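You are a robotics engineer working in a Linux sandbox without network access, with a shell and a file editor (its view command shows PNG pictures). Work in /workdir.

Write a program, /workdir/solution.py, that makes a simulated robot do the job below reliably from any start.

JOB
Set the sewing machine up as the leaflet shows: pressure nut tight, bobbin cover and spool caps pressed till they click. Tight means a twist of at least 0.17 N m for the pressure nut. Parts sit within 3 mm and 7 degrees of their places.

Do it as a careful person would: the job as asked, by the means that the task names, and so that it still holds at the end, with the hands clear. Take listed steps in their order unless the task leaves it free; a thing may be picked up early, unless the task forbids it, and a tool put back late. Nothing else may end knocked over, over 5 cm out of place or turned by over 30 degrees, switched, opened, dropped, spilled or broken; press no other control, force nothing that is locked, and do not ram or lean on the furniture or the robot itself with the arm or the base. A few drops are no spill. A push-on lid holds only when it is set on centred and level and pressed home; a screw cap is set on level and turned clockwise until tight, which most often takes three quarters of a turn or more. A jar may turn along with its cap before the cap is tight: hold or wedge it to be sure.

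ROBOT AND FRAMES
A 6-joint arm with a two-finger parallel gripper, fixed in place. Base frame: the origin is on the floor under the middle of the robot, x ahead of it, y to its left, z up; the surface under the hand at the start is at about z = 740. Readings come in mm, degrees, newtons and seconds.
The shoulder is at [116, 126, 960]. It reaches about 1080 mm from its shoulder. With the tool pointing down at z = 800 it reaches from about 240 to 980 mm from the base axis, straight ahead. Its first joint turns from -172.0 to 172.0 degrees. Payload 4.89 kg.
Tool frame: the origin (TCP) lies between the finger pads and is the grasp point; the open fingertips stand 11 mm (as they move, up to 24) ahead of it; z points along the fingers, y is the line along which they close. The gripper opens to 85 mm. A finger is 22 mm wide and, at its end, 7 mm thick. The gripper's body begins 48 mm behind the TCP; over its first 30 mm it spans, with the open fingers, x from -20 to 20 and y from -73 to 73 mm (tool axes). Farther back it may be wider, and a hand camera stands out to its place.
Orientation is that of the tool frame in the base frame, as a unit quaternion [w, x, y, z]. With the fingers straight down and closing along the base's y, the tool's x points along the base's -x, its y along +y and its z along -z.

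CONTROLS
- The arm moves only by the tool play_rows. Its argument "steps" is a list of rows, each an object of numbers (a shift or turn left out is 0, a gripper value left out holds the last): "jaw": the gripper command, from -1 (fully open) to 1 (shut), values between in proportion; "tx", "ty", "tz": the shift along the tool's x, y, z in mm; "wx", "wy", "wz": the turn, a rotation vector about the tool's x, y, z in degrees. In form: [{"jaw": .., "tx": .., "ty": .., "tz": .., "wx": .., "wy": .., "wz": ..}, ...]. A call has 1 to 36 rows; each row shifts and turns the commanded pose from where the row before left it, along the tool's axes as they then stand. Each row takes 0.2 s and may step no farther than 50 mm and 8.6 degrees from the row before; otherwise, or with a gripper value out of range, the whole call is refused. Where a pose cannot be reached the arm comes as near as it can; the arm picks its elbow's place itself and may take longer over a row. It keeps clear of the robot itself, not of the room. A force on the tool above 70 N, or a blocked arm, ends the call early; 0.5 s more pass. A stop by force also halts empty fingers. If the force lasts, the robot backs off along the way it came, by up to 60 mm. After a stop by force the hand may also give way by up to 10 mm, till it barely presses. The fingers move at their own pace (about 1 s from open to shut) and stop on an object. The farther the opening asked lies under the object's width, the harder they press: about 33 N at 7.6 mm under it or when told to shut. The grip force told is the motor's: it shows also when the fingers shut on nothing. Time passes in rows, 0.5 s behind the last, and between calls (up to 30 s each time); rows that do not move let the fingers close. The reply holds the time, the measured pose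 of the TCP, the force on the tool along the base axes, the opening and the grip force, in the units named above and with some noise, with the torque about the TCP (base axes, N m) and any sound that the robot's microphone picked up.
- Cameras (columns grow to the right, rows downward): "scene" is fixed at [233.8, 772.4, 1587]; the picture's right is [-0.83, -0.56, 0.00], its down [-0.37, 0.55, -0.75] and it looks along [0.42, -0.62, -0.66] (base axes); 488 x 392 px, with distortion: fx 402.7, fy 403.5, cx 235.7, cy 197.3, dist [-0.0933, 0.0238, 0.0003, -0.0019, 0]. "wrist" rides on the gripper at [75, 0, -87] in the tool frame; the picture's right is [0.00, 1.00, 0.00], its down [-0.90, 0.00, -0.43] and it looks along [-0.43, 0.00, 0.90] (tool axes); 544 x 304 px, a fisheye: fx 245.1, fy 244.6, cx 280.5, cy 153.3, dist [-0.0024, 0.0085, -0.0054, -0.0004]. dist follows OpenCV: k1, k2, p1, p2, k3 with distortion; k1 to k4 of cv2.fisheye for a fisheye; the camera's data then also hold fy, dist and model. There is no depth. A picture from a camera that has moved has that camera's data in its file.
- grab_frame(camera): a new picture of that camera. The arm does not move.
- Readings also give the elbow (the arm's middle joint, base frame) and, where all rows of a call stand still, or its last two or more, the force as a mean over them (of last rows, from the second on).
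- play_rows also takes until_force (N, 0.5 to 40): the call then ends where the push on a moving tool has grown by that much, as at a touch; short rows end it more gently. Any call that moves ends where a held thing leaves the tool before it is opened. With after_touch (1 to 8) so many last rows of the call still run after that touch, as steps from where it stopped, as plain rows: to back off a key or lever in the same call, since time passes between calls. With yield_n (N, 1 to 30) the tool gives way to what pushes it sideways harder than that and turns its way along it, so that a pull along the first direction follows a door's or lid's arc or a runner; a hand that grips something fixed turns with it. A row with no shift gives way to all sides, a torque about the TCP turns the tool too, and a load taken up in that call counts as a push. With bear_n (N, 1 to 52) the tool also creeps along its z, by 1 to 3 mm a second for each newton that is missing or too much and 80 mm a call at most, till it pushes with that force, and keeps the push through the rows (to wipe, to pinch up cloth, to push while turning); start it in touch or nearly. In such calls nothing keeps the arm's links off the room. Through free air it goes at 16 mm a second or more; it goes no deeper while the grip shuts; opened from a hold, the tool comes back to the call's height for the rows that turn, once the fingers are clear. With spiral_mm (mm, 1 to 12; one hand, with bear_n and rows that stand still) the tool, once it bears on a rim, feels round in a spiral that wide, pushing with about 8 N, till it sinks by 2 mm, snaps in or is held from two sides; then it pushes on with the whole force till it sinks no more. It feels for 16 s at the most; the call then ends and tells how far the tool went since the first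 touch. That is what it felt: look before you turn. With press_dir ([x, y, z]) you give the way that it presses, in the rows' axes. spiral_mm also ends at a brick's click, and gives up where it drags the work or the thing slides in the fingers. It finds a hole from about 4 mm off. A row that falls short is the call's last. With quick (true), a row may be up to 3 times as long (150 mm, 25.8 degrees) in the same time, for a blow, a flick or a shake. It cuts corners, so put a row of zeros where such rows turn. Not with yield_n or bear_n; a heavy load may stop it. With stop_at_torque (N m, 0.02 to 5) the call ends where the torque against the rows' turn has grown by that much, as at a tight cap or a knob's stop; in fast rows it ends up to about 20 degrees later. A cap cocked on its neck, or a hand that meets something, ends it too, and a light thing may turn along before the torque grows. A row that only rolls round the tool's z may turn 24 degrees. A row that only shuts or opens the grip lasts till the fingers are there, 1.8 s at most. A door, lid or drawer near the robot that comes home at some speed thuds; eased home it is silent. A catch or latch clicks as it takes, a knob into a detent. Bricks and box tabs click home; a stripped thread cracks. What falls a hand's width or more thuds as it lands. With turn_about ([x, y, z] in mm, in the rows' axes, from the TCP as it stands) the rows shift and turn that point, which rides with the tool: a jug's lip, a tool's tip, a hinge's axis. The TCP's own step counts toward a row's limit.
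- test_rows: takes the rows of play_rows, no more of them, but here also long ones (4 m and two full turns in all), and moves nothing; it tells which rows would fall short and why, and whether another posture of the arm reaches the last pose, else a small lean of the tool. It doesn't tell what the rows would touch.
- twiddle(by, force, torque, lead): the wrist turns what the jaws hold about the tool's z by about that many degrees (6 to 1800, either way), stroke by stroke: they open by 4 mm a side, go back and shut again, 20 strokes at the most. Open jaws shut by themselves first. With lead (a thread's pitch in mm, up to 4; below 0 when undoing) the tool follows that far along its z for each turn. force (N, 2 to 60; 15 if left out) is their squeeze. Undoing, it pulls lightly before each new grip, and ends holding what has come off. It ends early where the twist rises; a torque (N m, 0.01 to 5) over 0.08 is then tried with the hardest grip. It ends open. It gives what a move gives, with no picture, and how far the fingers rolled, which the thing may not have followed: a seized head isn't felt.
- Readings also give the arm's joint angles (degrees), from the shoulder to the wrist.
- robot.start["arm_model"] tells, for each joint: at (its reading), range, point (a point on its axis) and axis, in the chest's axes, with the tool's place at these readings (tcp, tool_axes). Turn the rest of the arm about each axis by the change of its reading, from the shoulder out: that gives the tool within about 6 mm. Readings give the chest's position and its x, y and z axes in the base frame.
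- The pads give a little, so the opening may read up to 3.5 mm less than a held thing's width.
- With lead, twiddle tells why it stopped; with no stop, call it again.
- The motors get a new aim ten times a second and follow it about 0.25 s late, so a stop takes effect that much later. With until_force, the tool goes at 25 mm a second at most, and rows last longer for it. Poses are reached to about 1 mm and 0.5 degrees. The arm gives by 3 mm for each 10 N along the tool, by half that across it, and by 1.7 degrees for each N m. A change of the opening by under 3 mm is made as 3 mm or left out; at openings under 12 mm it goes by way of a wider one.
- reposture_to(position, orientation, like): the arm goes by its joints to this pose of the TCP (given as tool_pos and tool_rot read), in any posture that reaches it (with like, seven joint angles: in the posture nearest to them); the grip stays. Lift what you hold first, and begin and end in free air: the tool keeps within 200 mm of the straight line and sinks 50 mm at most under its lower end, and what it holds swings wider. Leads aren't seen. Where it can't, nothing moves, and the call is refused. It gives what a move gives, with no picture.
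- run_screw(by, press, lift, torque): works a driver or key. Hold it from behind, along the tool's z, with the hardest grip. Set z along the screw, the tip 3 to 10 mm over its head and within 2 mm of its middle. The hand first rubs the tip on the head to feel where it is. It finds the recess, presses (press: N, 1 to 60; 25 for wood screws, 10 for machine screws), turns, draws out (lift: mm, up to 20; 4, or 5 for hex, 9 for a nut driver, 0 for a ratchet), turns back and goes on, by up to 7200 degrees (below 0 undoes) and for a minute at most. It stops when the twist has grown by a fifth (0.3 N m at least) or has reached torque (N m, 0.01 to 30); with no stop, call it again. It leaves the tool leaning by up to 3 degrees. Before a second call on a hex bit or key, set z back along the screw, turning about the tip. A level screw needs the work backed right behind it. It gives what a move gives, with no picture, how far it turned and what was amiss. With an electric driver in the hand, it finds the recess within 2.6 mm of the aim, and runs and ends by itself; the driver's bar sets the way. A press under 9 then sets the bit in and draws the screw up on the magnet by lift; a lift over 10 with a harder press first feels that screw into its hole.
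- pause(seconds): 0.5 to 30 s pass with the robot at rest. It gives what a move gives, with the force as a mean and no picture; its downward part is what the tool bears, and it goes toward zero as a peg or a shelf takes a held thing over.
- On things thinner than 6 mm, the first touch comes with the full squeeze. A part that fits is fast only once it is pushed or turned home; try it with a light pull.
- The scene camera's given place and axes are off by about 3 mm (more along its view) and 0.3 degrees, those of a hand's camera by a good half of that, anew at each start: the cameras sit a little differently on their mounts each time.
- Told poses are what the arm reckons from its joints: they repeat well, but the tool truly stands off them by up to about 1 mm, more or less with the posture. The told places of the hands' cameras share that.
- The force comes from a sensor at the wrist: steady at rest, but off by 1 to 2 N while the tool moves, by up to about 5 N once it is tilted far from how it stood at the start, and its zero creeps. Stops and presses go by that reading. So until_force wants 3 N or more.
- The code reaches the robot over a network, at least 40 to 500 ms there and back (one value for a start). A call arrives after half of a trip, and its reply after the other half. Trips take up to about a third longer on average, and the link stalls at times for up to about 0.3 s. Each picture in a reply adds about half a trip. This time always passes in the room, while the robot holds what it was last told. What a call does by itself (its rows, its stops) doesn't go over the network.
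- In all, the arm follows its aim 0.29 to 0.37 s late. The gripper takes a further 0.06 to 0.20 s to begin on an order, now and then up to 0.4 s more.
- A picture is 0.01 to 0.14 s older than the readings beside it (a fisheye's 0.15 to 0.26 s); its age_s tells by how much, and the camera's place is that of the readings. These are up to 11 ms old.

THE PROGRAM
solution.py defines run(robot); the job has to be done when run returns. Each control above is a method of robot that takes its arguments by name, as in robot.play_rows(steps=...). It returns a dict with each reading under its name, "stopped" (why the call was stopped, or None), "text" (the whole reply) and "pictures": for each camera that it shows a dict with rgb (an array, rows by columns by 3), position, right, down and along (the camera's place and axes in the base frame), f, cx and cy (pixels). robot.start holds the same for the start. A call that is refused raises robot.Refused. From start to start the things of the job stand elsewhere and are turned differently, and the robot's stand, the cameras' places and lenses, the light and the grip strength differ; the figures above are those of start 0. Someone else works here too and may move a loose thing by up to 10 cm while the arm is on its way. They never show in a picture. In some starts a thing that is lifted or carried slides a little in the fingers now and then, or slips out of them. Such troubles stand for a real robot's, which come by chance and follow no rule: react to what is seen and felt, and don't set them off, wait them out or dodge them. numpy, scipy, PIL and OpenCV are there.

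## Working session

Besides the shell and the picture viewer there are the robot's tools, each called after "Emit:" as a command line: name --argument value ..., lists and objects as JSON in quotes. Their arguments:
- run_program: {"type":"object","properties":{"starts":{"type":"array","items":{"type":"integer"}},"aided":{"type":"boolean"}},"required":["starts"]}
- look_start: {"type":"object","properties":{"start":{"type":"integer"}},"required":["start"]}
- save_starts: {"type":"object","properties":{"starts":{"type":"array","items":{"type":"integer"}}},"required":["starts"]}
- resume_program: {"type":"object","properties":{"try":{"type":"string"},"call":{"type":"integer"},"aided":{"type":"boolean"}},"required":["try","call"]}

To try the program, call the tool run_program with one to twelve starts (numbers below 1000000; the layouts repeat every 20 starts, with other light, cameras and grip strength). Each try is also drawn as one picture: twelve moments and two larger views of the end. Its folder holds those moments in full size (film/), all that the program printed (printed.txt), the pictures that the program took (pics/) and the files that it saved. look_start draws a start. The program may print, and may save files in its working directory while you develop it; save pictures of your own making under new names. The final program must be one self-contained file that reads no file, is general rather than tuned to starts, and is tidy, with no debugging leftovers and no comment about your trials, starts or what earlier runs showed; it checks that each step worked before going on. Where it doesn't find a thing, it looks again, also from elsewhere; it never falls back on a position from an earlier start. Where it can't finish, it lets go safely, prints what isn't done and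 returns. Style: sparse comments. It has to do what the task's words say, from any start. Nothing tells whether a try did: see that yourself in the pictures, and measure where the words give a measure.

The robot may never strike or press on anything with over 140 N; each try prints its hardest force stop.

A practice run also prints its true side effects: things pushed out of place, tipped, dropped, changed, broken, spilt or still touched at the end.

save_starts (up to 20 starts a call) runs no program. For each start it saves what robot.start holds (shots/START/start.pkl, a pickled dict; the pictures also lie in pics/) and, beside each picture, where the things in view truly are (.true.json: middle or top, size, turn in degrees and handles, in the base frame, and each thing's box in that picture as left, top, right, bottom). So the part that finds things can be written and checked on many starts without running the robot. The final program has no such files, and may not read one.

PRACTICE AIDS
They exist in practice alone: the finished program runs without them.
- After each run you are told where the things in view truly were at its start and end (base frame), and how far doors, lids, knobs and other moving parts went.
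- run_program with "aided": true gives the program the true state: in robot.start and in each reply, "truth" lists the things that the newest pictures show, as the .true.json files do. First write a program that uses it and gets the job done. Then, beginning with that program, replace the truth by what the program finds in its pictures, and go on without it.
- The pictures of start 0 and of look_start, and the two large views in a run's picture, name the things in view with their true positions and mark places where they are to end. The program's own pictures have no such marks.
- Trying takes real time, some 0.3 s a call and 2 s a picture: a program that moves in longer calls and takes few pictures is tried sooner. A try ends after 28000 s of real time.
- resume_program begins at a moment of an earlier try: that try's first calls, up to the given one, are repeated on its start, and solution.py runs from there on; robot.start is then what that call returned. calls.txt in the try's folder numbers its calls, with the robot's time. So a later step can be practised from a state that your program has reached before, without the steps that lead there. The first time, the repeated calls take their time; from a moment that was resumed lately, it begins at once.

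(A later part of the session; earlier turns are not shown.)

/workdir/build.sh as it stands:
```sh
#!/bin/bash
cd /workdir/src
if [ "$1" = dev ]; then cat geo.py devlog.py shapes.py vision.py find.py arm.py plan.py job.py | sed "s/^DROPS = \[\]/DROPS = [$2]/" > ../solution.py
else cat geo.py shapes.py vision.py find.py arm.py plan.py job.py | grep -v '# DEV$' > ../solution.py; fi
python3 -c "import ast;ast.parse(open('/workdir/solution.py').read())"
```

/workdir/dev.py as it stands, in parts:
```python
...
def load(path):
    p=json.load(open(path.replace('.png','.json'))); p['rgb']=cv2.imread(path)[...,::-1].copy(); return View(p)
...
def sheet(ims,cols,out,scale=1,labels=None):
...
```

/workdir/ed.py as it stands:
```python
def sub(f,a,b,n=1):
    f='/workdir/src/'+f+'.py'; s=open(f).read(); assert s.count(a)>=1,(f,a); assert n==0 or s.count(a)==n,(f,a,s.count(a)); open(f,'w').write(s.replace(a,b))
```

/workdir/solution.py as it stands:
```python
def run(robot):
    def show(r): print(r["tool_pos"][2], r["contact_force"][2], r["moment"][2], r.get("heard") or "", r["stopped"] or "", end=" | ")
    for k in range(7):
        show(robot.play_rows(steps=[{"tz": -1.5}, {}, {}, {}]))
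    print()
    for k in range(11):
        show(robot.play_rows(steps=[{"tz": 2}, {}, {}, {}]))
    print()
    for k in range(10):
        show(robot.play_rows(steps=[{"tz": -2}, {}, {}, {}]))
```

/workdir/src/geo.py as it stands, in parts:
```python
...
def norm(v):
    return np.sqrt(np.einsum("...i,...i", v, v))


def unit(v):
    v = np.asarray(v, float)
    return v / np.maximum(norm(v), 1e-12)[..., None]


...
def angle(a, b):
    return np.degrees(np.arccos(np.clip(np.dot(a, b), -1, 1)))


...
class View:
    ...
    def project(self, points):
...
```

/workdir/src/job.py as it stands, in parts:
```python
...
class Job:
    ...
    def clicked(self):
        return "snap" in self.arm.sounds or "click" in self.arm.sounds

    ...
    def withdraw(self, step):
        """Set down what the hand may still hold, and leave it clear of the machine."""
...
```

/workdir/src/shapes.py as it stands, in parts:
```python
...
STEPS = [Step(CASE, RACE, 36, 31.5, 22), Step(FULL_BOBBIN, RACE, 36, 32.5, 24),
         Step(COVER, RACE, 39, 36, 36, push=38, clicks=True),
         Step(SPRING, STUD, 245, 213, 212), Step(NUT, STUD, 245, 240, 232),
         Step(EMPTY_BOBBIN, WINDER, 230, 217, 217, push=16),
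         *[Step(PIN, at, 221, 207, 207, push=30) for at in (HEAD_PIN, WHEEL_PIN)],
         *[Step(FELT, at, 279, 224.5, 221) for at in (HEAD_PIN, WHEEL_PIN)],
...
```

Emit:
resume_program --try "020_start88" --call 351

```text
start 88: the program ran to its end; ended at 893 s after 28 calls; force stops 0; side effects: sm pin1 is still touched; picture: runs/028_start88/film.png
truly, at the start (base frame, mm): bobbin case middle [609.0, -288.0, 757.0], turned 26.0 degrees; full bobbin middle [624.0, -526.0, 756.0], turned 98.0 degrees; empty bobbin middle [758.0, -341.0, 756.0], turned -79.0 degrees; presser spring middle [434.0, -362.0, 760.0], turned 107.0 degrees; spool pin middle [246.0, -776.0, 786.0], turned -135.0 degrees; spool felt middle [257.0, -589.0, 761.0], turned -135.0 degrees; teal spool middle [371.0, -783.0, 771.0], turned 141.0 degrees; spool pin middle [190.0, -720.0, 786.0], turned -135.0 degrees; spool felt middle [207.0, -638.0, 761.0], turned -135.0 degrees; pink spool middle [180.0, -773.0, 771.0], turned 74.0 degrees; bobbin cover middle [827.0, -223.0, 756.0], turned 48.0 degrees; pressure nut middle [506.0, -280.0, 757.0], turned -81.0 degrees; spool cap middle [326.0, -685.0, 757.0], turned 58.0 degrees; spool cap middle [325.0, -822.0, 757.0], turned -20.0 degrees; sewing machine middle [489.0, -477.0, 872.0], turned -135.0 degrees
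truly, at the end (base frame, mm): empty bobbin middle [411.0, -568.0, 973.0], turned -118.0 degrees; presser spring middle [538.0, -440.0, 972.0], turned 84.0 degrees; spool pin middle [236.0, -739.0, 762.0], turned -177.0 degrees; spool felt middle [257.0, -589.0, 761.0], turned -135.0 degrees; teal spool middle [371.0, -784.0, 771.0], turned 141.0 degrees; spool pin middle [491.0, -487.0, 1004.0], turned -104.0 degrees; spool felt middle [207.0, -639.0, 761.0], turned -135.0 degrees; pink spool middle [181.0, -773.0, 771.0], turned 74.0 degrees; bobbin cover middle [586.0, -392.0, 793.0], turned -135.0 degrees; pressure nut middle [538.0, -440.0, 989.0], turned 81.0 degrees; spool cap middle [326.0, -685.0, 757.0], turned 58.0 degrees; spool cap middle [325.0, -822.0, 757.0], turned -20.0 degrees; sewing machine middle [489.0, -477.0, 872.0], turned -135.0 degrees; sewing machine board middle [490.0, -476.0, 753.0], turned -135.0 degrees; sewing machine leaflet middle [895.0, -520.0, 873.0], turned -125.0 degrees
1019.2 -0.3 -0.01   | 1021.4 0.3 -0.02   | 1023.0 0.0 -0.03   | 1023.8 -0.6 -0.03   | 1026.2 -0.2 -0.02   | 1027.1 -0.5 -0.03   | 1028.9 -0.3 -0.02   | 
1027.0 -0.2 -0.01   | 1025.1 0.2 0.0   | 1023.2 1.2 0.0   | 1021.1 0.6 -0.01   | 1019.2 0.3 -0.01   | 1018.8 3.7 -0.01   | 1018.8 8.8 -0.01   | 1018.8 13.0 0.0   | 1018.7 17.0 -0.01   | 1017.8 18.9 0.0   | 1015.5 18.5 0.0   | 
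1015.5 15.2 0.0   | 1015.5 11.1 0.0   | 1015.5 7.1 -0.01   | 1015.5 3.3 -0.01   | 1016.8 0.3 -0.01   | 1018.8 -0.1 -0.02   | 1020.9 0.1 -0.02   | 1022.7 0.3 -0.01   | 1024.8 0.0 -0.02   | 1026.6 0.1 -0.02   |
```

Emit:
resume_program --try "020_start88" --call 401

```text
start 88: the program ran to its end; ended at 984 s after 28 calls; force stops 0; side effects: sm pin0 is still touched; picture: runs/029_start88/film.png
truly, at the start (base frame, mm): bobbin case middle [609.0, -288.0, 757.0], turned 26.0 degrees; full bobbin middle [624.0, -526.0, 756.0], turned 98.0 degrees; empty bobbin middle [758.0, -341.0, 756.0], turned -79.0 degrees; presser spring middle [434.0, -362.0, 760.0], turned 107.0 degrees; spool pin middle [246.0, -776.0, 786.0], turned -135.0 degrees; spool felt middle [257.0, -589.0, 761.0], turned -135.0 degrees; teal spool middle [371.0, -783.0, 771.0], turned 141.0 degrees; spool pin middle [190.0, -720.0, 786.0], turned -135.0 degrees; spool felt middle [207.0, -638.0, 761.0], turned -135.0 degrees; pink spool middle [180.0, -773.0, 771.0], turned 74.0 degrees; bobbin cover middle [827.0, -223.0, 756.0], turned 48.0 degrees; pressure nut middle [506.0, -280.0, 757.0], turned -81.0 degrees; spool cap middle [326.0, -685.0, 757.0], turned 58.0 degrees; spool cap middle [325.0, -822.0, 757.0], turned -20.0 degrees; sewing machine middle [489.0, -477.0, 872.0], turned -135.0 degrees
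truly, at the end (base frame, mm): empty bobbin middle [411.0, -568.0, 973.0], turned -118.0 degrees; presser spring middle [538.0, -440.0, 972.0], turned 84.0 degrees; spool pin middle [450.0, -527.0, 1003.0], turned -166.0 degrees; spool felt middle [257.0, -589.0, 761.0], turned -135.0 degrees; teal spool middle [371.0, -784.0, 771.0], turned 141.0 degrees; spool pin middle [491.0, -486.0, 993.0], turned -104.0 degrees; spool felt middle [207.0, -639.0, 761.0], turned -135.0 degrees; pink spool middle [181.0, -773.0, 771.0], turned 74.0 degrees; bobbin cover middle [586.0, -392.0, 793.0], turned -135.0 degrees; pressure nut middle [538.0, -440.0, 989.0], turned 81.0 degrees; spool cap middle [326.0, -685.0, 757.0], turned 58.0 degrees; spool cap middle [325.0, -822.0, 757.0], turned -20.0 degrees; sewing machine middle [489.0, -477.0, 872.0], turned -135.0 degrees; sewing machine board middle [490.0, -476.0, 753.0], turned -135.0 degrees
1019.0 0.4 -0.02   | 1019.8 0.1 -0.03   | 1022.0 0.1 -0.03   | 1023.1 0.0 -0.03   | 1025.0 -0.2 -0.04   | 1026.2 -0.2 -0.04   | 1027.9 -0.1 -0.03   | 
1026.1 0.1 -0.02   | 1023.8 0.0 -0.03   | 1021.7 -0.1 -0.01   | 1019.6 0.1 -0.01   | 1017.7 0.3 -0.02   | 1016.9 4.0 -0.01   | 1016.9 6.9 -0.01   | 1016.9 10.9 -0.02   | 1016.9 14.8 -0.02   | 1016.8 18.7 -0.01   | 1015.2 19.4 -0.01   | 
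1015.2 16.2 -0.02   | 1015.2 12.3 -0.01   | 1015.2 8.3 -0.02   | 1015.2 4.4 -0.01   | 1015.2 0.5 -0.01   | 1017.5 -0.2 -0.03   | 1019.3 -0.1 -0.03   | 1021.3 -0.4 -0.03   | 1023.3 -0.3 -0.04   | 1025.9 -0.1 -0.03   |
```

```bash
cd /workdir && bash build.sh; n=0; for r in runs/01[2-9]_* runs/02[017]_*; do [ -f $r/printed.txt ] && [ $(wc -l < $r/calls.txt) -gt 250 ] && n=$((n+1)); done; echo full runs $n; cat runs/01[2-9]_*/printed.txt runs/02[017]_*/printed.txt | grep "left the tool" | cut -d: -f1 | sort | uniq -c; grep -l "spool pin.*left the tool" runs/0*/printed.txt; for r in runs/01[2-9]_* runs/02[017]_*; do c=$(grep -c "left the tool" $r/printed.txt); [ $c -gt 0 ] && echo -n "${r#runs/}:$c "; done
```

```text
full runs 72
      2 bobbin case
      1 bobbin cover
      1 empty bobbin
      2 full bobbin
      1 pink spool
      2 pressure nut
      4 spool cap
      3 spool felt
      1 spool pin
      2 teal spool
runs/020_start84/printed.txt
014_start43:1 015_start43:2 015_start53:1 016_start47:1 018_start62:1 018_start63:3 019_start70:1 019_start76:2 020_start84:3 020_start86:1 021_start90:1 021_start91:1 027_start508:1 
```

```bash
cd /workdir && export OMP_NUM_THREADS=1 && cat > t_pe.py <<'E'
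from mods import *
import re
def nums(s): return [float(x) for x in re.findall(r'-?\d+\.?\d*',s)]
for r in sorted(glob.glob('runs/01[3-7]*')+glob.glob('runs/020*')):
    if not os.path.exists(r+'/log.txt'): continue
    step=None; out=[]; seen=None; want=False; prev=None; lying=False
    for l in open(r+'/log.txt'):
        t=l.strip()
        if t.startswith('> STEP'):
            if lying: print(r[5:],step,*out)
            step=t[7:]; out=[]; lying=False; prev=None
        if step not in ('spool pin','teal spool','pink spool'): continue
        if t.startswith('> seen'): seen=nums(t)
        elif t.startswith('> plan'): want=True
        elif t.startswith('> INJ') or 'SETBACK stopped' in t: out.append('DROP')
        elif t.startswith('.') and want and nums(t.split(' w ')[1])[1]>10:
            want=False; p=np.array(nums(t.split('[')[1])[:3]); c=np.array(seen[:3])
            if seen[3]>60 and prev is not None:
                lying=True; out.append('away%+.1f/%dmm/%d°'%(unit((p-c)[:2])@unit((c-prev)[:2]),norm((c-prev)[:2]),seen[3]))
            prev=c
        elif t.startswith('> held 0') and 'TRUE' in t: out.append('tilt%d'%nums(t)[-1])
E
python3 t_pe.py; python3 - <<'E'
import pickle
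print([t for t in pickle.load(open('/workdir/runs/020_start82/s092.pkl','rb'))[0]['truth'] if t['name']=='spool pin'][:2])
E
```

```text
015_start53 teal spool DROP away+0.8/179mm/90° tilt180
016_start56 teal spool DROP away-1.0/164mm/90° tilt1
016_start57 pink spool DROP away+1.0/60mm/89° away-0.9/241mm/90° away-0.0/1mm/89° away-0.4/1mm/89° away+0.1/2mm/89° away+0.1/5mm/89° away-0.4/5mm/89° tilt0
016_start58 teal spool DROP away+0.1/70mm/89° tilt1
016_start59 pink spool DROP away+1.0/37mm/89° tilt1
016_start60 pink spool DROP away-1.0/128mm/90° tilt180
020_start81 spool pin DROP away+0.6/45mm/90° tilt0
020_start81 teal spool DROP away+0.1/279mm/90° tilt180
020_start82 spool pin DROP away-1.0/36mm/76° away-1.0/73mm/90° away+0.1/7mm/91° away-0.4/1mm/90° tilt0
020_start83 teal spool DROP away+1.0/448mm/90°
020_start84 spool pin DROP away-1.0/33mm/81° tilt0
020_start84 teal spool DROP away-0.3/248mm/90° tilt180
020_start84 pink spool DROP away+1.0/36mm/90° tilt1
020_start85 pink spool DROP away-0.2/7mm/90° tilt179
020_start86 teal spool DROP away+0.5/195mm/90° DROP away+0.9/15mm/89° tilt180
020_start87 spool pin DROP away+1.0/107mm/90° tilt0
020_start87 teal spool DROP away-1.0/34mm/89° tilt180
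020_start88 pink spool DROP away+1.0/35mm/90° tilt0
[{'name': 'spool pin', 'centre': [773.0, -235.0, 753.0], 'size': [6.0, 6.0, 72.0], 'yaw': -97.0, 'tilt': 90, 'foot_top_z': [749.0, 757.0]}, {'name': 'spool pin', 'centre': [643.0, -275.0, 786.0], 'size': [6.0, 6.0, 72.0], 'yaw': -90.0, 'tilt': 0, 'foot_top_z': [750.0, 822.0]}]
```

```bash
cd /workdir && python3 - <<'E'
from ed import sub
sub('job','job, left = Job(robot), list(STEPS)','job, left, step = Job(robot), list(STEPS), STEPS[0]')
sub('job','''            left.remove(step)
''','''            if job.clicked() or not step.clicks:
                left.remove(step)
''')
sub('job','job.withdraw((left or STEPS)[0])','job.withdraw(step)')
E
bash build.sh && rm -rf bak/src_030 && cp -r src bak/src_030 && cp solution.py bak/final_030.py; grep -c -E "LOG|DEV|pickle|open\(|truth|INJECT|DROPS" solution.py; awk 'length>120' solution.py | wc -l; md5sum solution.py; tail -18 solution.py; grep -n -A32 "^def mat_hue" solution.py
```

```text
0
0
416c664719e3d994f4ef84a4a3973c48  solution.py
            except (Setback, self.robot.Refused) as setback:
                print(f"withdrawing: {setback}")
        print("The hand couldn't withdraw.")


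def run(robot):
    job, left, step = Job(robot), list(STEPS), STEPS[0]
    try:
        job.survey()
        for step in STEPS:
            job.do(step)
            if job.clicked() or not step.clicks:
                left.remove(step)
    except (GiveUp, Setback, robot.Refused) as trouble:
        print(f"Stopped: {trouble}")
    if job.world:
        job.withdraw(step)
    print("Not done: " + ", ".join(step.kind.name for step in left) if left else "The sewing machine is set up.")
655:def mat_hue(hues):
656-    """The mat's hue under any colour cast: a common hue with another, the table's, a set step warmer."""
657-    bins = np.arange(-0.5, 0.8, 0.02)
658-    counts = ndimage.gaussian_filter(np.histogram2d(*hues.T, [bins, bins])[0], 1)
659-    peaks = np.maximum(counts - ndimage.gaussian_filter(counts, 2), 0)
660-    pairs = peaks[:-10, :-9] * peaks[10:, 9:]
661-    return bins[list(np.unravel_index(pairs.argmax(), pairs.shape))] + 0.01
662-
663-
664-def find_board(views, level):
665-    """The green mat on the wooden table, with its front toward the robot; None if it doesn't show."""
666-    points = level_grid(900, 1300, 6) + [500, 0, level]
667-    mat = table = 0
668-    for view in views:
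669-        pixels = view.project(points)
670-        tone = sample(view.tone, pixels)
671-        known = view.sees(points, pixels) & (tone[..., 0] > 4.4)
672-        red, yellow = np.moveaxis(tone[..., 1:] - mat_hue(tone[known, 1:]), 2, 0)
673-        mat = mat + known * ramp(np.hypot(red, yellow), 0.13, 0.05)
674-        table = table + known * ramp(red + yellow, 0.12, 0.3)
675-    patch, found = level_grid(500, 500, 6), []
676-    for yaw in range(0, 180, 3):
677-        R = rot(UP, yaw)
678-        off = (abs(patch @ R)[..., :2] - MAT.high[:2]).max(2)
679-        bands = (mat, (off < 0) & (off > -50)), (table, (off > 0) & (off < 40))
680-        votes = sum(cv2.filter2D(np.float32(image).clip(-1, 1), -1, band / band.sum(), borderType=cv2.BORDER_CONSTANT)
681-                    for image, band in bands)
682-        found.append((votes.max() / 2, yaw, Pose(points.reshape(-1, 3)[votes.argmax()], R)))
683-    votes, _, board = max(found)
684-    if board.R[:, 0] @ board.p < 0:
685-        board = board @ Pose(R=rot(UP, 180))
686-    return fit(views, Solid(MAT), board, [10, 10, 0.3, 0.01, 0.01, 3], (8, 4)) if votes > 0.4 else None
687-
```

```bash
cd /workdir && md5sum solution.py bak/final_030.py && ls runs | tail -3
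```

```text
416c664719e3d994f4ef84a4a3973c48  solution.py
416c664719e3d994f4ef84a4a3973c48  bak/final_030.py
027_start92
028_start88
029_start88
```

Emit:
run_program --starts '[99,100,101,102,103,104,105,106,107,108]'

```text
start 99: the program ran to its end; ended at 1015 s after 392 calls; force stops 0; side effects: none; picture: runs/030_start99/film.png
truly, at the start (base frame, mm): bobbin case middle [457.0, -257.0, 757.0], turned -144.0 degrees; full bobbin middle [697.0, -354.0, 756.0], turned -151.0 degrees; empty bobbin middle [655.0, -399.0, 756.0], turned -42.0 degrees; presser spring middle [550.0, -277.0, 760.0], turned -34.0 degrees; spool pin middle [175.0, -776.0, 786.0], turned -135.0 degrees; spool felt middle [186.0, -589.0, 761.0], turned -135.0 degrees; teal spool middle [193.0, -513.0, 771.0], turned -26.0 degrees; spool pin middle [119.0, -720.0, 786.0], turned -135.0 degrees; spool felt middle [136.0, -639.0, 761.0], turned -135.0 degrees; pink spool middle [221.0, -760.0, 771.0], turned 18.0 degrees; bobbin cover middle [560.0, -124.0, 756.0], turned 34.0 degrees; pressure nut middle [756.0, -276.0, 757.0], turned 1.0 degrees; spool cap middle [233.0, -451.0, 757.0], turned 75.0 degrees; spool cap middle [259.0, -624.0, 757.0], turned 51.0 degrees; sewing machine middle [418.0, -477.0, 872.0], turned -135.0 degrees; sewing machine board middle [419.0, -476.0, 753.0], turned -135.0 degrees
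truly, at the end (base frame, mm): empty bobbin middle [339.0, -567.0, 973.0], turned -75.0 degrees; presser spring middle [467.0, -441.0, 972.0], turned -52.0 degrees; teal spool middle [420.0, -487.0, 996.0], turned -45.0 degrees; pink spool middle [379.0, -527.0, 996.0], turned 4.0 degrees; bobbin cover middle [515.0, -392.0, 793.0], turned -135.0 degrees; pressure nut middle [467.0, -440.0, 989.0], turned 148.0 degrees; spool cap middle [379.0, -528.0, 1026.0], turned 75.0 degrees; spool cap middle [420.0, -487.0, 1026.0], turned -24.0 degrees; sewing machine middle [418.0, -477.0, 872.0], turned -135.0 degrees; sewing machine board middle [419.0, -476.0, 753.0], turned -135.0 degrees
The sewing machine is set up.

start 100: the program ran to its end; ended at 1053 s after 395 calls; force stops 0; side effects: none; picture: runs/030_start100/film.png
truly, at the start (base frame, mm): bobbin case middle [527.0, 270.0, 757.0], turned 96.0 degrees; full bobbin middle [522.0, 400.0, 756.0], turned -116.0 degrees; empty bobbin middle [596.0, 386.0, 756.0], turned 173.0 degrees; presser spring middle [770.0, 409.0, 760.0], turned 8.0 degrees; spool felt middle [548.0, -185.0, 761.0], turned -90.0 degrees; teal spool middle [722.0, -202.0, 771.0], turned -106.0 degrees; spool pin middle [593.0, -325.0, 786.0], turned -90.0 degrees; spool felt middle [548.0, -255.0, 761.0], turned -90.0 degrees; pink spool middle [821.0, -262.0, 754.0], turned -84.0 degrees; bobbin cover middle [678.0, 440.0, 756.0], turned 93.0 degrees; pressure nut middle [762.0, 224.0, 757.0], turned 77.0 degrees; spool cap middle [549.0, -343.0, 757.0], turned 166.0 degrees; spool cap middle [598.0, -226.0, 757.0], turned 178.0 degrees
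truly, at the end (base frame, mm): empty bobbin middle [641.0, -61.0, 973.0], turned 143.0 degrees; presser spring middle [640.0, 119.0, 972.0], turned -8.0 degrees; teal spool middle [642.0, 53.0, 996.0], turned -45.0 degrees; pink spool middle [642.0, -4.0, 996.0], turned -104.0 degrees; bobbin cover middle [641.0, 187.0, 793.0], turned -90.0 degrees; pressure nut middle [641.0, 119.0, 989.0], turned -99.0 degrees; spool cap middle [641.0, -5.0, 1026.0], turned -162.0 degrees; spool cap middle [642.0, 53.0, 1026.0], turned -162.0 degrees; sewing machine middle [633.0, 58.0, 872.0], turned -90.0 degrees; sewing machine board middle [633.0, 60.0, 753.0], turned -90.0 degrees
The sewing machine is set up.

start 101: the program ran to its end; ended at 915 s after 380 calls; force stops 0; side effects: none; picture: runs/030_start101/film.png
truly, at the start (base frame, mm): bobbin case middle [646.0, 170.0, 757.0], turned 76.0 degrees; full bobbin middle [547.0, 225.0, 756.0], turned -56.0 degrees; empty bobbin middle [539.0, 114.0, 756.0], turned 33.0 degrees; presser spring middle [469.0, 21.0, 760.0], turned 4.0 degrees; spool pin middle [623.0, -475.0, 786.0], turned -90.0 degrees; spool felt middle [498.0, -335.0, 761.0], turned -90.0 degrees; teal spool middle [699.0, -429.0, 771.0], turned 16.0 degrees; spool pin middle [543.0, -475.0, 786.0], turned -90.0 degrees; spool felt middle [498.0, -405.0, 761.0], turned -90.0 degrees; pink spool middle [724.0, -224.0, 771.0], turned 74.0 degrees; bobbin cover middle [511.0, 172.0, 756.0], turned 74.0 degrees; pressure nut middle [706.0, 191.0, 757.0], turned -144.0 degrees; spool cap middle [680.0, -489.0, 757.0], turned 51.0 degrees; spool cap middle [450.0, -173.0, 757.0], turned -28.0 degrees; sewing machine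 middle [583.0, -92.0, 872.0], turned -90.0 degrees; sewing machine board middle [583.0, -90.0, 753.0], turned -90.0 degrees
truly, at the end (base frame, mm): empty bobbin middle [591.0, -211.0, 973.0], turned -72.0 degrees; presser spring middle [592.0, -31.0, 972.0], turned 6.0 degrees; teal spool middle [591.0, -96.0, 996.0], turned 0.0 degrees; pink spool middle [591.0, -155.0, 996.0], turned 58.0 degrees; bobbin cover middle [591.0, 37.0, 793.0], turned -90.0 degrees; pressure nut middle [591.0, -31.0, 989.0], turned 18.0 degrees; spool cap middle [591.0, -155.0, 1026.0], turned 62.0 degrees; spool cap middle [591.0, -97.0, 1026.0], turned -31.0 degrees; sewing machine middle [583.0, -92.0, 872.0], turned -90.0 degrees; sewing machine board middle [583.0, -90.0, 753.0], turned -90.0 degrees
The sewing machine is set up.

start 102: the program ran to its end; ended at 1193 s after 443 calls; force stops 0; side effects: none; picture: runs/030_start102/film.png
truly, at the start (base frame, mm): bobbin case middle [528.0, 438.0, 755.0], turned 66.0 degrees; full bobbin middle [540.0, 375.0, 756.0], turned -144.0 degrees; empty bobbin middle [712.0, 320.0, 756.0], turned 139.0 degrees; spool pin middle [723.0, -275.0, 786.0], turned -90.0 degrees; spool felt middle [598.0, -135.0, 761.0], turned -90.0 degrees; teal spool middle [801.0, -160.0, 771.0], turned -136.0 degrees; spool pin middle [643.0, -275.0, 786.0], turned -90.0 degrees; spool felt middle [598.0, -205.0, 761.0], turned -90.0 degrees; pink spool middle [809.0, -294.0, 771.0], turned 32.0 degrees; bobbin cover middle [687.0, 425.0, 763.0], turned 137.0 degrees; pressure nut middle [598.0, 503.0, 757.0], turned -100.0 degrees; spool cap middle [601.0, -257.0, 757.0], turned -8.0 degrees; spool cap middle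 [711.0, -150.0, 757.0], turned 167.0 degrees
truly, at the end (base frame, mm): empty bobbin middle [691.0, -11.0, 973.0], turned -173.0 degrees; presser spring middle [691.0, 169.0, 972.0], turned -97.0 degrees; teal spool middle [692.0, 103.0, 996.0], turned -75.0 degrees; pink spool middle [691.0, 44.0, 996.0], turned 90.0 degrees; bobbin cover middle [691.0, 237.0, 793.0], turned 90.0 degrees; pressure nut middle [691.0, 169.0, 989.0], turned 58.0 degrees; spool cap middle [691.0, 103.0, 1026.0], turned 36.0 degrees; spool cap middle [691.0, 45.0, 1026.0], turned -177.0 degrees; sewing machine middle [683.0, 108.0, 872.0], turned -90.0 degrees; sewing machine board middle [683.0, 110.0, 753.0], turned -90.0 degrees
bobbin case: stopped in row 13: the held thing left the tool; the commanded pose is now the measured one
The sewing machine is set up.

start 103: the program ran to its end; ended at 1031 s after 399 calls; force stops 0; side effects: none; picture: runs/030_start103/film.png
truly, at the start (base frame, mm): bobbin case middle [547.0, -266.0, 753.0], turned 37.0 degrees; full bobbin middle [829.0, -302.0, 756.0], turned -159.0 degrees; empty bobbin middle [645.0, -353.0, 756.0], turned 54.0 degrees; spool pin middle [246.0, -847.0, 786.0], turned -135.0 degrees; spool felt middle [257.0, -660.0, 761.0], turned -135.0 degrees; teal spool middle [377.0, -870.0, 771.0], turned -116.0 degrees; spool pin middle [190.0, -791.0, 786.0], turned -135.0 degrees; spool felt middle [207.0, -709.0, 761.0], turned -135.0 degrees; pink spool middle [464.0, -758.0, 771.0], turned -175.0 degrees; bobbin cover middle [786.0, -262.0, 756.0], turned 180.0 degrees; pressure nut middle [659.0, -252.0, 757.0], turned -63.0 degrees; spool cap middle [303.0, -819.0, 757.0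], turned -27.0 degrees; spool cap middle [294.0, -938.0, 757.0], turned -163.0 degrees; sewing machine middle [489.0, -548.0, 872.0], turned -135.0 degrees
truly, at the end (base frame, mm): empty bobbin middle [410.0, -638.0, 973.0], turned 24.0 degrees; presser spring middle [538.0, -510.0, 972.0], turned -41.0 degrees; teal spool middle [491.0, -557.0, 996.0], turned -131.0 degrees; pink spool middle [450.0, -598.0, 996.0], turned 125.0 degrees; bobbin cover middle [586.0, -463.0, 793.0], turned 45.0 degrees; pressure nut middle [538.0, -511.0, 989.0], turned 98.0 degrees; spool cap middle [491.0, -558.0, 1026.0], turned 3.0 degrees; spool cap middle [450.0, -598.0, 1026.0], turned -133.0 degrees; sewing machine middle [489.0, -548.0, 872.0], turned -135.0 degrees; sewing machine board middle [490.0, -547.0, 753.0], turned -135.0 degrees
The sewing machine is set up.

start 104: the program ran to its end; ended at 1008 s after 388 calls; force stops 0; side effects: none; picture: runs/030_start104/film.png
truly, at the start (base frame, mm): bobbin case middle [834.0, -163.0, 757.0], turned -167.0 degrees; full bobbin middle [544.0, -317.0, 756.0], turned 116.0 degrees; empty bobbin middle [851.0, -254.0, 756.0], turned -142.0 degrees; spool pin middle [317.0, -776.0, 786.0], turned -135.0 degrees; spool felt middle [327.0, -589.0, 761.0], turned -135.0 degrees; teal spool middle [235.0, -670.0, 771.0], turned -111.0 degrees; spool pin middle [260.0, -720.0, 786.0], turned -135.0 degrees; spool felt middle [278.0, -639.0, 761.0], turned -135.0 degrees; pink spool middle [330.0, -703.0, 771.0], turned 19.0 degrees; bobbin cover middle [721.0, -107.0, 756.0], turned 43.0 degrees; pressure nut middle [797.0, -221.0, 757.0], turned -20.0 degrees; spool cap middle [325.0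, -817.0, 757.0], turned 64.0 degrees; spool cap middle [421.0, -636.0, 757.0], turned 30.0 degrees
truly, at the end (base frame, mm): empty bobbin middle [481.0, -567.0, 973.0], turned 153.0 degrees; presser spring middle [608.0, -440.0, 972.0], turned 72.0 degrees; teal spool middle [562.0, -487.0, 996.0], turned -37.0 degrees; pink spool middle [521.0, -528.0, 996.0], turned -15.0 degrees; bobbin cover middle [656.0, -392.0, 793.0], turned -135.0 degrees; pressure nut middle [608.0, -440.0, 989.0], turned 141.0 degrees; spool cap middle [562.0, -487.0, 1026.0], turned 95.0 degrees; spool cap middle [520.0, -528.0, 1026.0], turned -16.0 degrees; sewing machine middle [560.0, -477.0, 872.0], turned -135.0 degrees; sewing machine board middle [561.0, -476.0, 753.0], turned -135.0 degrees
The sewing machine is set up.

start 105: the program ran to its end; ended at 968 s after 415 calls; force stops 0; side effects: none; picture: runs/030_start105/film.png
truly, at the start (base frame, mm): bobbin case middle [485.0, -188.0, 753.0], turned -104.0 degrees; full bobbin middle [692.0, -363.0, 756.0], turned -59.0 degrees; empty bobbin middle [644.0, -334.0, 756.0], turned 174.0 degrees; presser spring middle [694.0, -92.0, 760.0], turned -29.0 degrees; spool pin middle [211.0, -741.0, 786.0], turned -135.0 degrees; spool felt middle [221.0, -554.0, 761.0], turned -135.0 degrees; teal spool middle [315.0, -752.0, 771.0], turned -111.0 degrees; spool pin middle [154.0, -684.0, 786.0], turned -135.0 degrees; spool felt middle [172.0, -603.0, 761.0], turned -135.0 degrees; pink spool middle [159.0, -795.0, 755.0], turned -40.0 degrees; bobbin cover middle [723.0, -312.0, 756.0], turned 164.0 degrees; pressure nut middle [827.0, -235.0, 757.0], turned 112.0 degrees; spool cap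 middle [274.0, -688.0, 757.0], turned 163.0 degrees; sewing machine middle [454.0, -442.0, 872.0], turned -135.0 degrees
truly, at the end (base frame, mm): empty bobbin middle [375.0, -532.0, 973.0], turned -172.0 degrees; presser spring middle [502.0, -404.0, 972.0], turned -69.0 degrees; teal spool middle [456.0, -452.0, 996.0], turned -49.0 degrees; pink spool middle [415.0, -492.0, 996.0], turned -19.0 degrees; bobbin cover middle [550.0, -356.0, 793.0], turned -135.0 degrees; pressure nut middle [502.0, -405.0, 989.0], turned -88.0 degrees; spool cap middle [456.0, -451.0, 1026.0], turned -162.0 degrees; spool cap middle [415.0, -492.0, 1026.0], turned 48.0 degrees; sewing machine middle [454.0, -442.0, 872.0], turned -135.0 degrees; sewing machine board middle [455.0, -441.0, 753.0], turned -135.0 degrees
empty bobbin: it isn't in the fingers as it should be
The sewing machine is set up.

start 106: the program ran to its end; ended at 1000 s after 422 calls; force stops 0; side effects: none; picture: runs/030_start106/film.png
truly, at the start (base frame, mm): bobbin case middle [631.0, -249.0, 757.0], turned -56.0 degrees; full bobbin middle [469.0, -200.0, 750.0], turned 56.0 degrees; empty bobbin middle [364.0, -306.0, 751.0], turned 101.0 degrees; presser spring middle [668.0, -309.0, 760.0], turned 147.0 degrees; spool pin middle [176.0, -776.0, 786.0], turned -135.0 degrees; spool felt middle [186.0, -589.0, 761.0], turned -135.0 degrees; teal spool middle [158.0, -535.0, 771.0], turned -4.0 degrees; spool pin middle [119.0, -720.0, 786.0], turned -135.0 degrees; spool felt middle [137.0, -638.0, 761.0], turned -135.0 degrees; pink spool middle [330.0, -771.0, 771.0], turned 74.0 degrees; bobbin cover middle [566.0, -150.0, 756.0], turned -73.0 degrees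; pressure nut middle [721.0, -344.0, 757.0], turned 2.0 degrees; spool cap middle [248.0, -689.0, 757.0], turned 5.0 degrees; spool cap middle [43.0, -696.0, 757.0], turned 132.0 degrees; sewing machine middle [418.0, -477.0, 872.0], turned -135.0 degrees
truly, at the end (base frame, mm): empty bobbin middle [340.0, -567.0, 973.0], turned 75.0 degrees; presser spring middle [467.0, -440.0, 972.0], turned 159.0 degrees; teal spool middle [420.0, -486.0, 996.0], turned -17.0 degrees; pink spool middle [379.0, -528.0, 996.0], turned 45.0 degrees; bobbin cover middle [515.0, -392.0, 793.0], turned -135.0 degrees; pressure nut middle [467.0, -440.0, 989.0], turned 169.0 degrees; spool cap middle [420.0, -486.0, 1026.0], turned 32.0 degrees; spool cap middle [379.0, -528.0, 1026.0], turned 165.0 degrees; sewing machine middle [419.0, -477.0, 872.0], turned -135.0 degrees; sewing machine board middle [419.0, -476.0, 753.0], turned -135.0 degrees
spool cap: stopped in row 7: the held thing left the tool; the commanded pose is now the measured one
The sewing machine is set up.

start 107: the program ran to its end; ended at 1048 s after 409 calls; force stops 0; side effects: none; picture: runs/030_start107/film.png
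truly, at the start (base frame, mm): bobbin case middle [601.0, 475.0, 757.0], turned 75.0 degrees; full bobbin middle [552.0, 479.0, 756.0], turned 60.0 degrees; empty bobbin middle [504.0, 155.0, 756.0], turned -44.0 degrees; presser spring middle [722.0, 321.0, 760.0], turned -105.0 degrees; spool pin middle [673.0, -275.0, 786.0], turned -90.0 degrees; spool felt middle [548.0, -135.0, 761.0], turned -90.0 degrees; teal spool middle [689.0, -156.0, 771.0], turned -94.0 degrees; spool pin middle [593.0, -275.0, 786.0], turned -90.0 degrees; spool felt middle [548.0, -205.0, 761.0], turned -90.0 degrees; pink spool middle [639.0, -259.0, 771.0], turned 9.0 degrees; bobbin cover middle [683.0, 508.0, 756.0], turned -40.0 degrees; pressure nut middle [660.0, 374.0, 757.0], turned -129.0 degrees; spool cap middle [640.0, -315.0, 757.0], turned 180.0 degrees; spool cap middle [474.0, -155.0, 753.0], turned -27.0 degrees
truly, at the end (base frame, mm): empty bobbin middle [641.0, -11.0, 973.0], turned -45.0 degrees; presser spring middle [641.0, 169.0, 972.0], turned -121.0 degrees; teal spool middle [642.0, 103.0, 996.0], turned -31.0 degrees; pink spool middle [642.0, 45.0, 996.0], turned 67.0 degrees; bobbin cover middle [641.0, 237.0, 793.0], turned -90.0 degrees; pressure nut middle [641.0, 169.0, 989.0], turned 46.0 degrees; spool cap middle [642.0, 45.0, 1026.0], turned -154.0 degrees; spool cap middle [641.0, 103.0, 1026.0], turned -7.0 degrees; sewing machine middle [633.0, 108.0, 872.0], turned -90.0 degrees; sewing machine board middle [633.0, 110.0, 753.0], turned -90.0 degrees
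The sewing machine is set up.

start 108: the program ran to its end; ended at 1023 s after 376 calls; force stops 0; side effects: none; picture: runs/030_start108/film.png
truly, at the start (base frame, mm): bobbin case middle [609.0, -288.0, 757.0], turned 26.0 degrees; full bobbin middle [624.0, -526.0, 756.0], turned 98.0 degrees; empty bobbin middle [758.0, -341.0, 756.0], turned -79.0 degrees; presser spring middle [434.0, -362.0, 760.0], turned 107.0 degrees; spool pin middle [246.0, -776.0, 786.0], turned -135.0 degrees; spool felt middle [257.0, -589.0, 761.0], turned -135.0 degrees; teal spool middle [371.0, -783.0, 771.0], turned 141.0 degrees; spool pin middle [190.0, -720.0, 786.0], turned -135.0 degrees; spool felt middle [207.0, -638.0, 761.0], turned -135.0 degrees; pink spool middle [180.0, -773.0, 771.0], turned 74.0 degrees; bobbin cover middle [827.0, -223.0, 756.0], turned 48.0 degrees; pressure nut middle [506.0, -280.0, 757.0], turned -81.0 degrees; spool cap middle [326.0, -685.0, 757.0], turned 58.0 degrees; spool cap middle [325.0, -822.0, 757.0], turned -20.0 degrees
truly, at the end (base frame, mm): empty bobbin middle [411.0, -567.0, 973.0], turned -106.0 degrees; presser spring middle [539.0, -440.0, 972.0], turned 113.0 degrees; teal spool middle [491.0, -487.0, 996.0], turned -161.0 degrees; pink spool middle [450.0, -527.0, 996.0], turned 58.0 degrees; bobbin cover middle [586.0, -392.0, 793.0], turned -135.0 degrees; pressure nut middle [538.0, -440.0, 989.0], turned 107.0 degrees; spool cap middle [491.0, -487.0, 1026.0], turned 68.0 degrees; spool cap middle [450.0, -528.0, 1026.0], turned 12.0 degrees; sewing machine middle [489.0, -477.0, 872.0], turned -135.0 degrees; sewing machine board middle [490.0, -476.0, 753.0], turned -135.0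 degrees
The sewing machine is set up.
```

```bash
cd /workdir && export OMP_NUM_THREADS=1; cat > t_fin.py <<'E'
from dev import *
C={99:(515,-392),100:(641,187),101:(591,37),102:(691,237),103:(586,-463),104:(656,-392),105:(550,-356),106:(515,-392),107:(641,237),108:(586,-392)}
ims=[];L=[]
def cut(v,p,h,k): return cv2.resize(cv2.getRectSubPix((255*(v.rgb/255.)**.7).astype(np.uint8),(h,h),tuple(map(float,v.project(p)))),(k,k),interpolation=cv2.INTER_CUBIC)
rows=[]
for s,c in C.items():
    p=np.array([*c,786.]); row=[]
    for f in sorted(glob.glob(f'runs/030_start{s}/pics/*_wrist.png')):
        v=load(f)
        if norm(v.pos-p)<200 and angle(unit(p-v.pos),v.axes[:,2])<22: row.append(cut(v,p,110,150))
    print(s,len(row),end='; ')
    rows.append(np.vstack((row+[row[0]*0]*6)[:6]))
cv2.imwrite('v/a.png',np.hstack(rows)[...,::-1])
E
ls runs/030_start105/pics | wc -l; python3 t_fin.py; head -3 runs/030_start105/calls.txt
```

```text
176
99 6; 100 6; 101 6; 102 6; 103 6; 104 6; 105 6; 106 6; 107 6; 108 6; 1 0.1 s grab_frame
2 1.2 s test_rows
3 5.3 s play_rows
```

View /workdir/runs/030_start102/film.png

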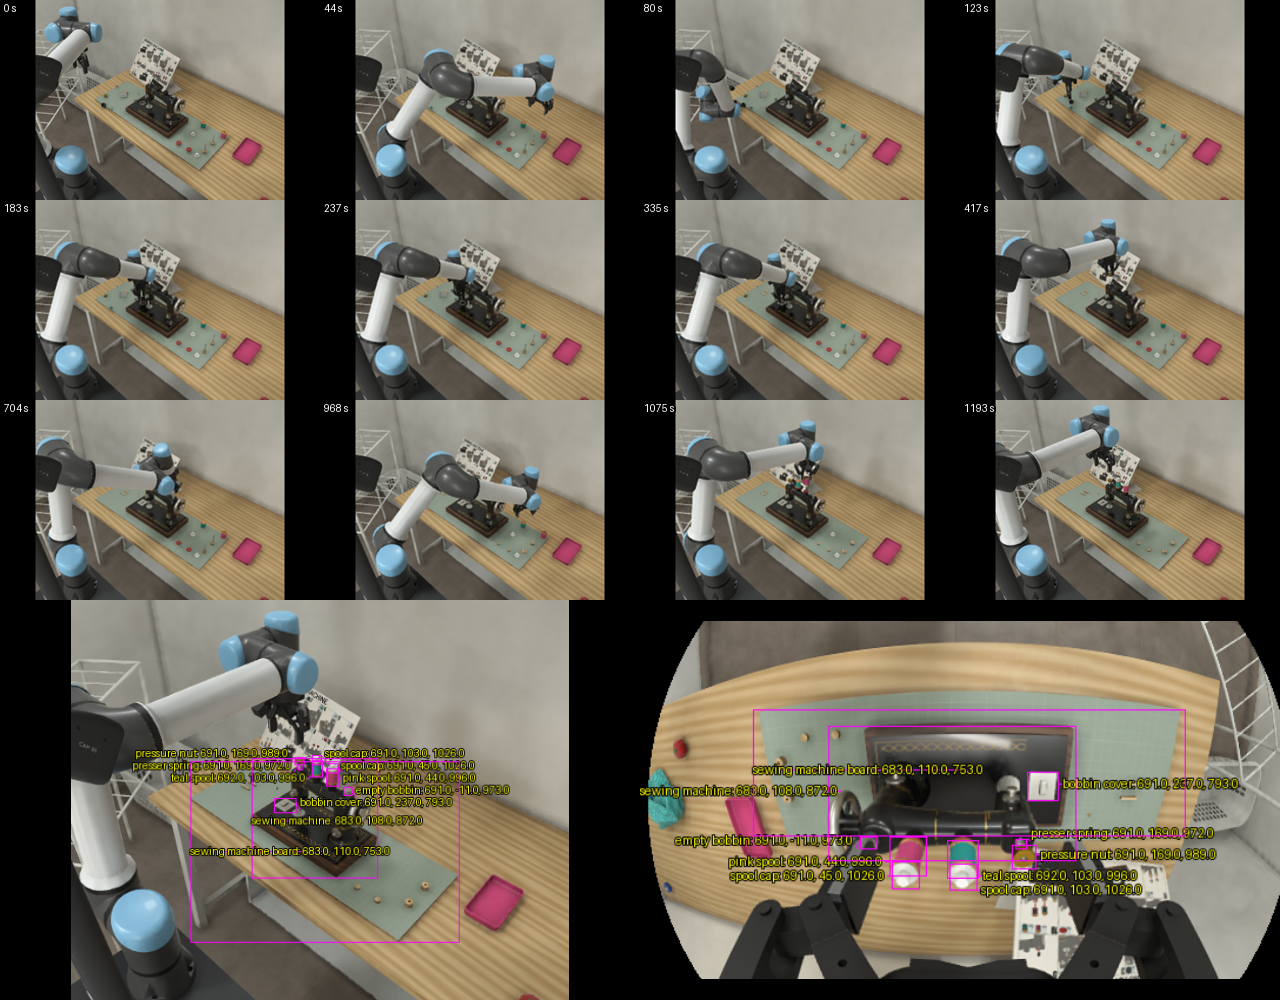

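View /workdir/v/a.png

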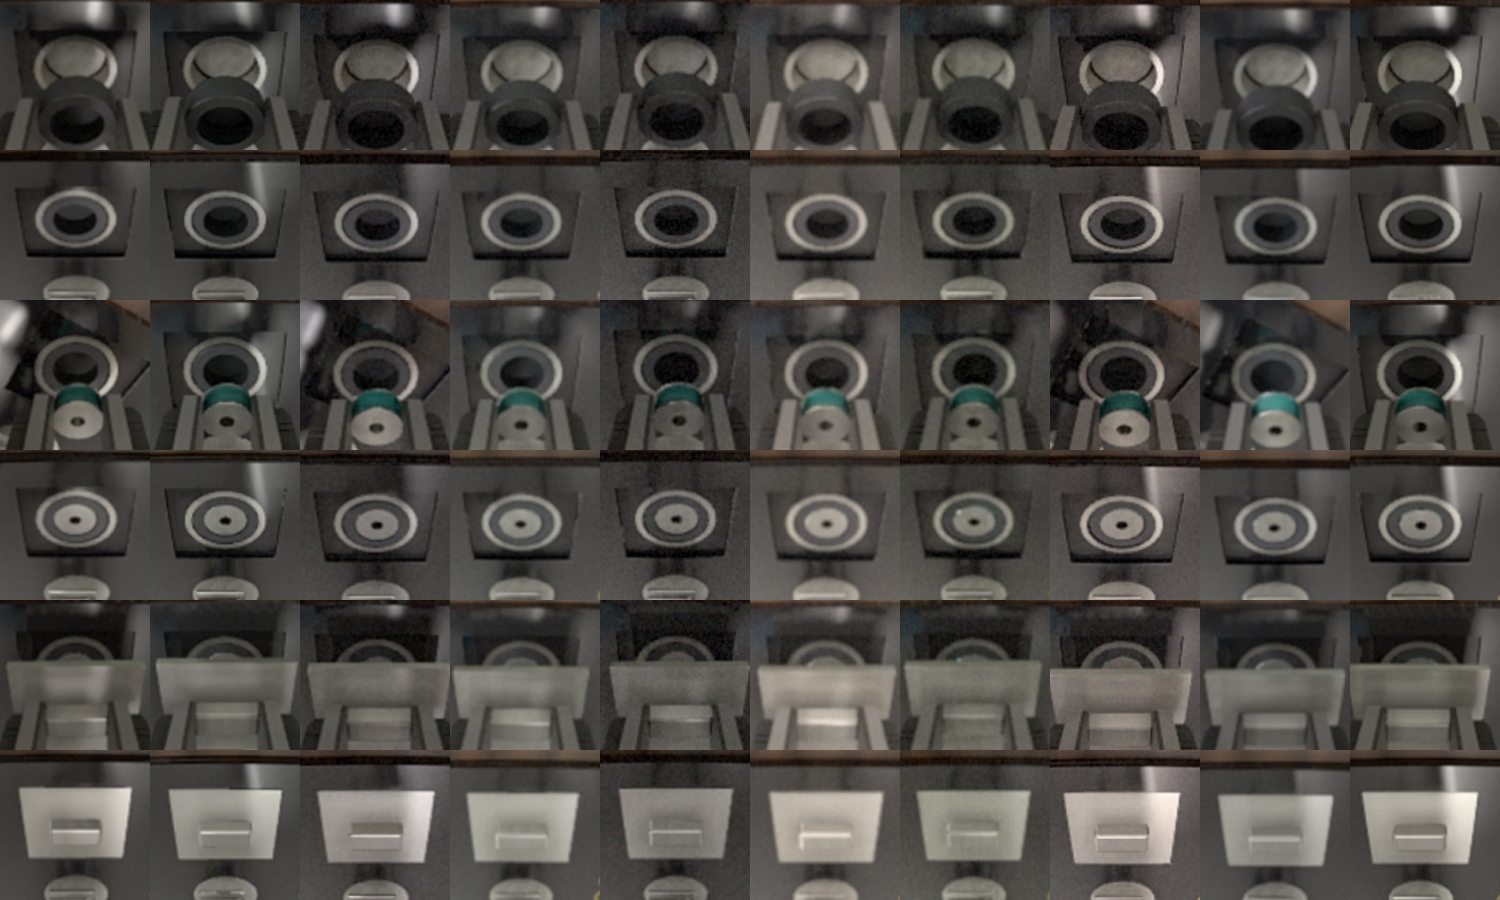

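```bash
cd /workdir && python3 - <<'E'
from dev import *
p=np.array([644,-334,756.]); I=[];L=[]
for f in sorted(glob.glob('runs/030_start105/pics/*_wrist.png'))[30:55]:
    v=load(f)
    if norm(v.pos-p)<260: I.append(v.rgb); L.append(os.path.basename(f)[:3])
print(L); sheet(I[:6],3,'v/b.png',1,L)
E
md5sum solution.py runs/030_start108/solution.py
```

```text
['135', '145', '178', '182', '213', '216', '225', '229', '232', '236']
416c664719e3d994f4ef84a4a3973c48  solution.py
416c664719e3d994f4ef84a4a3973c48  runs/030_start108/solution.py
```

View /workdir/v/b.png

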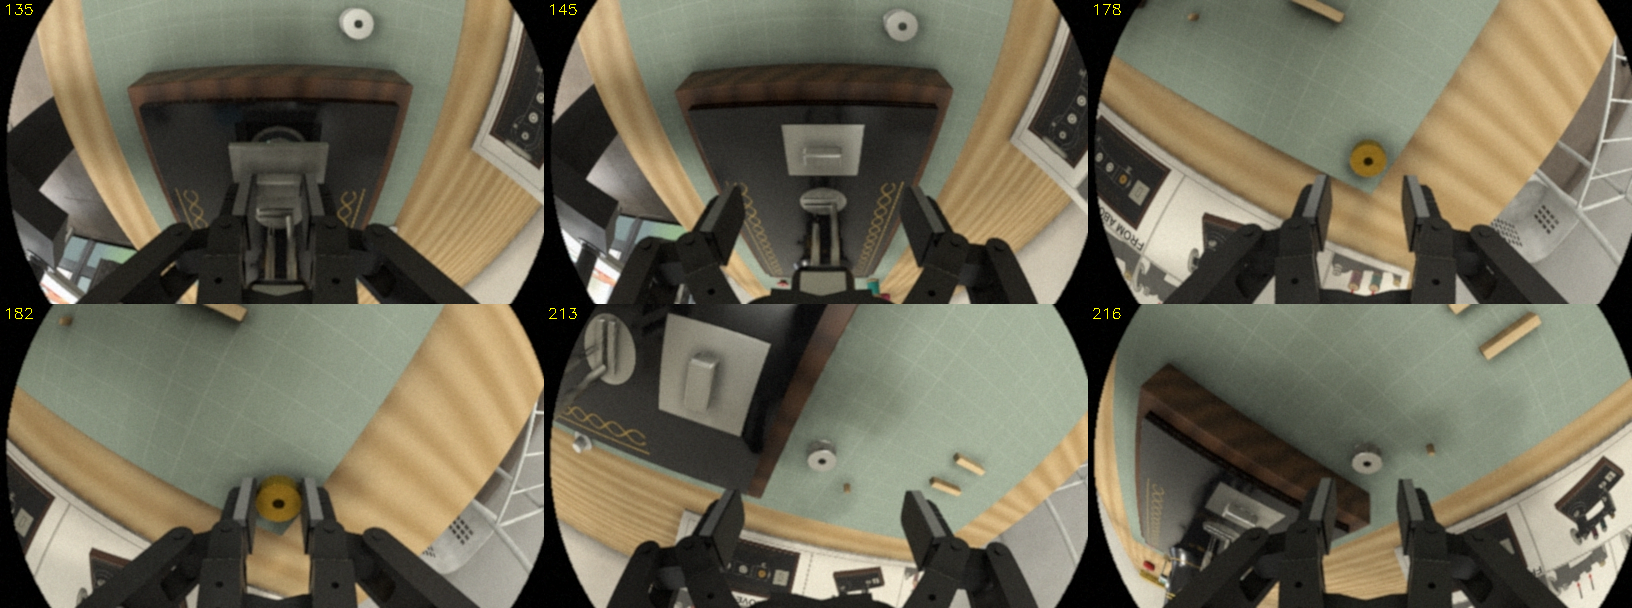

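```bash
cd /workdir && python3 - <<'E'
from dev import *
L=['213','225','229','232']
sheet([load(f'runs/030_start105/pics/{n}_wrist.png').rgb for n in L],2,'v/b.png',1,L)
E
```

```text
(no output)
```

View /workdir/v/b.png

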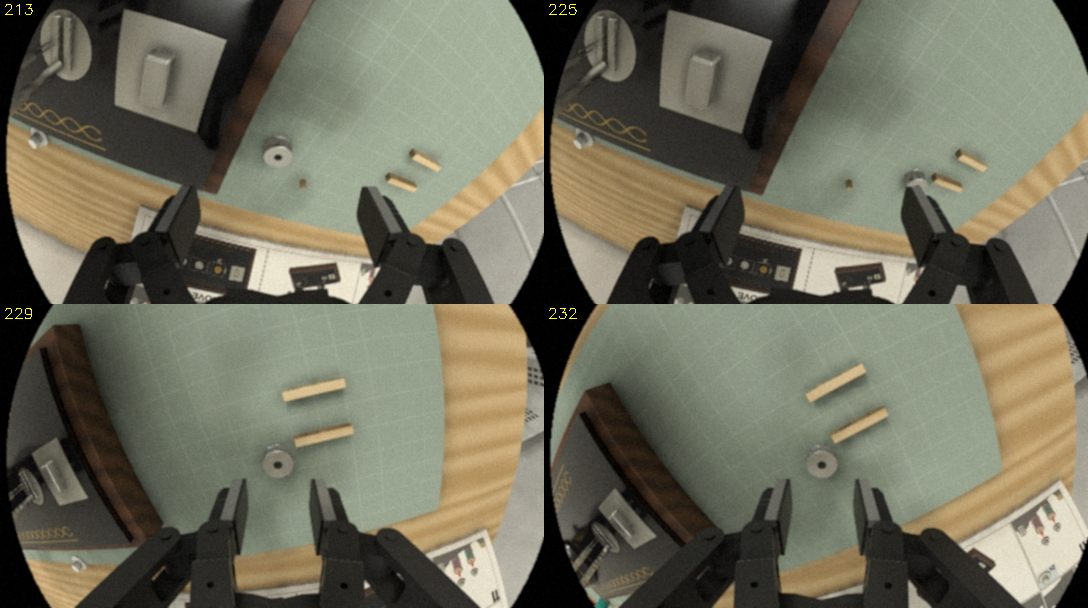

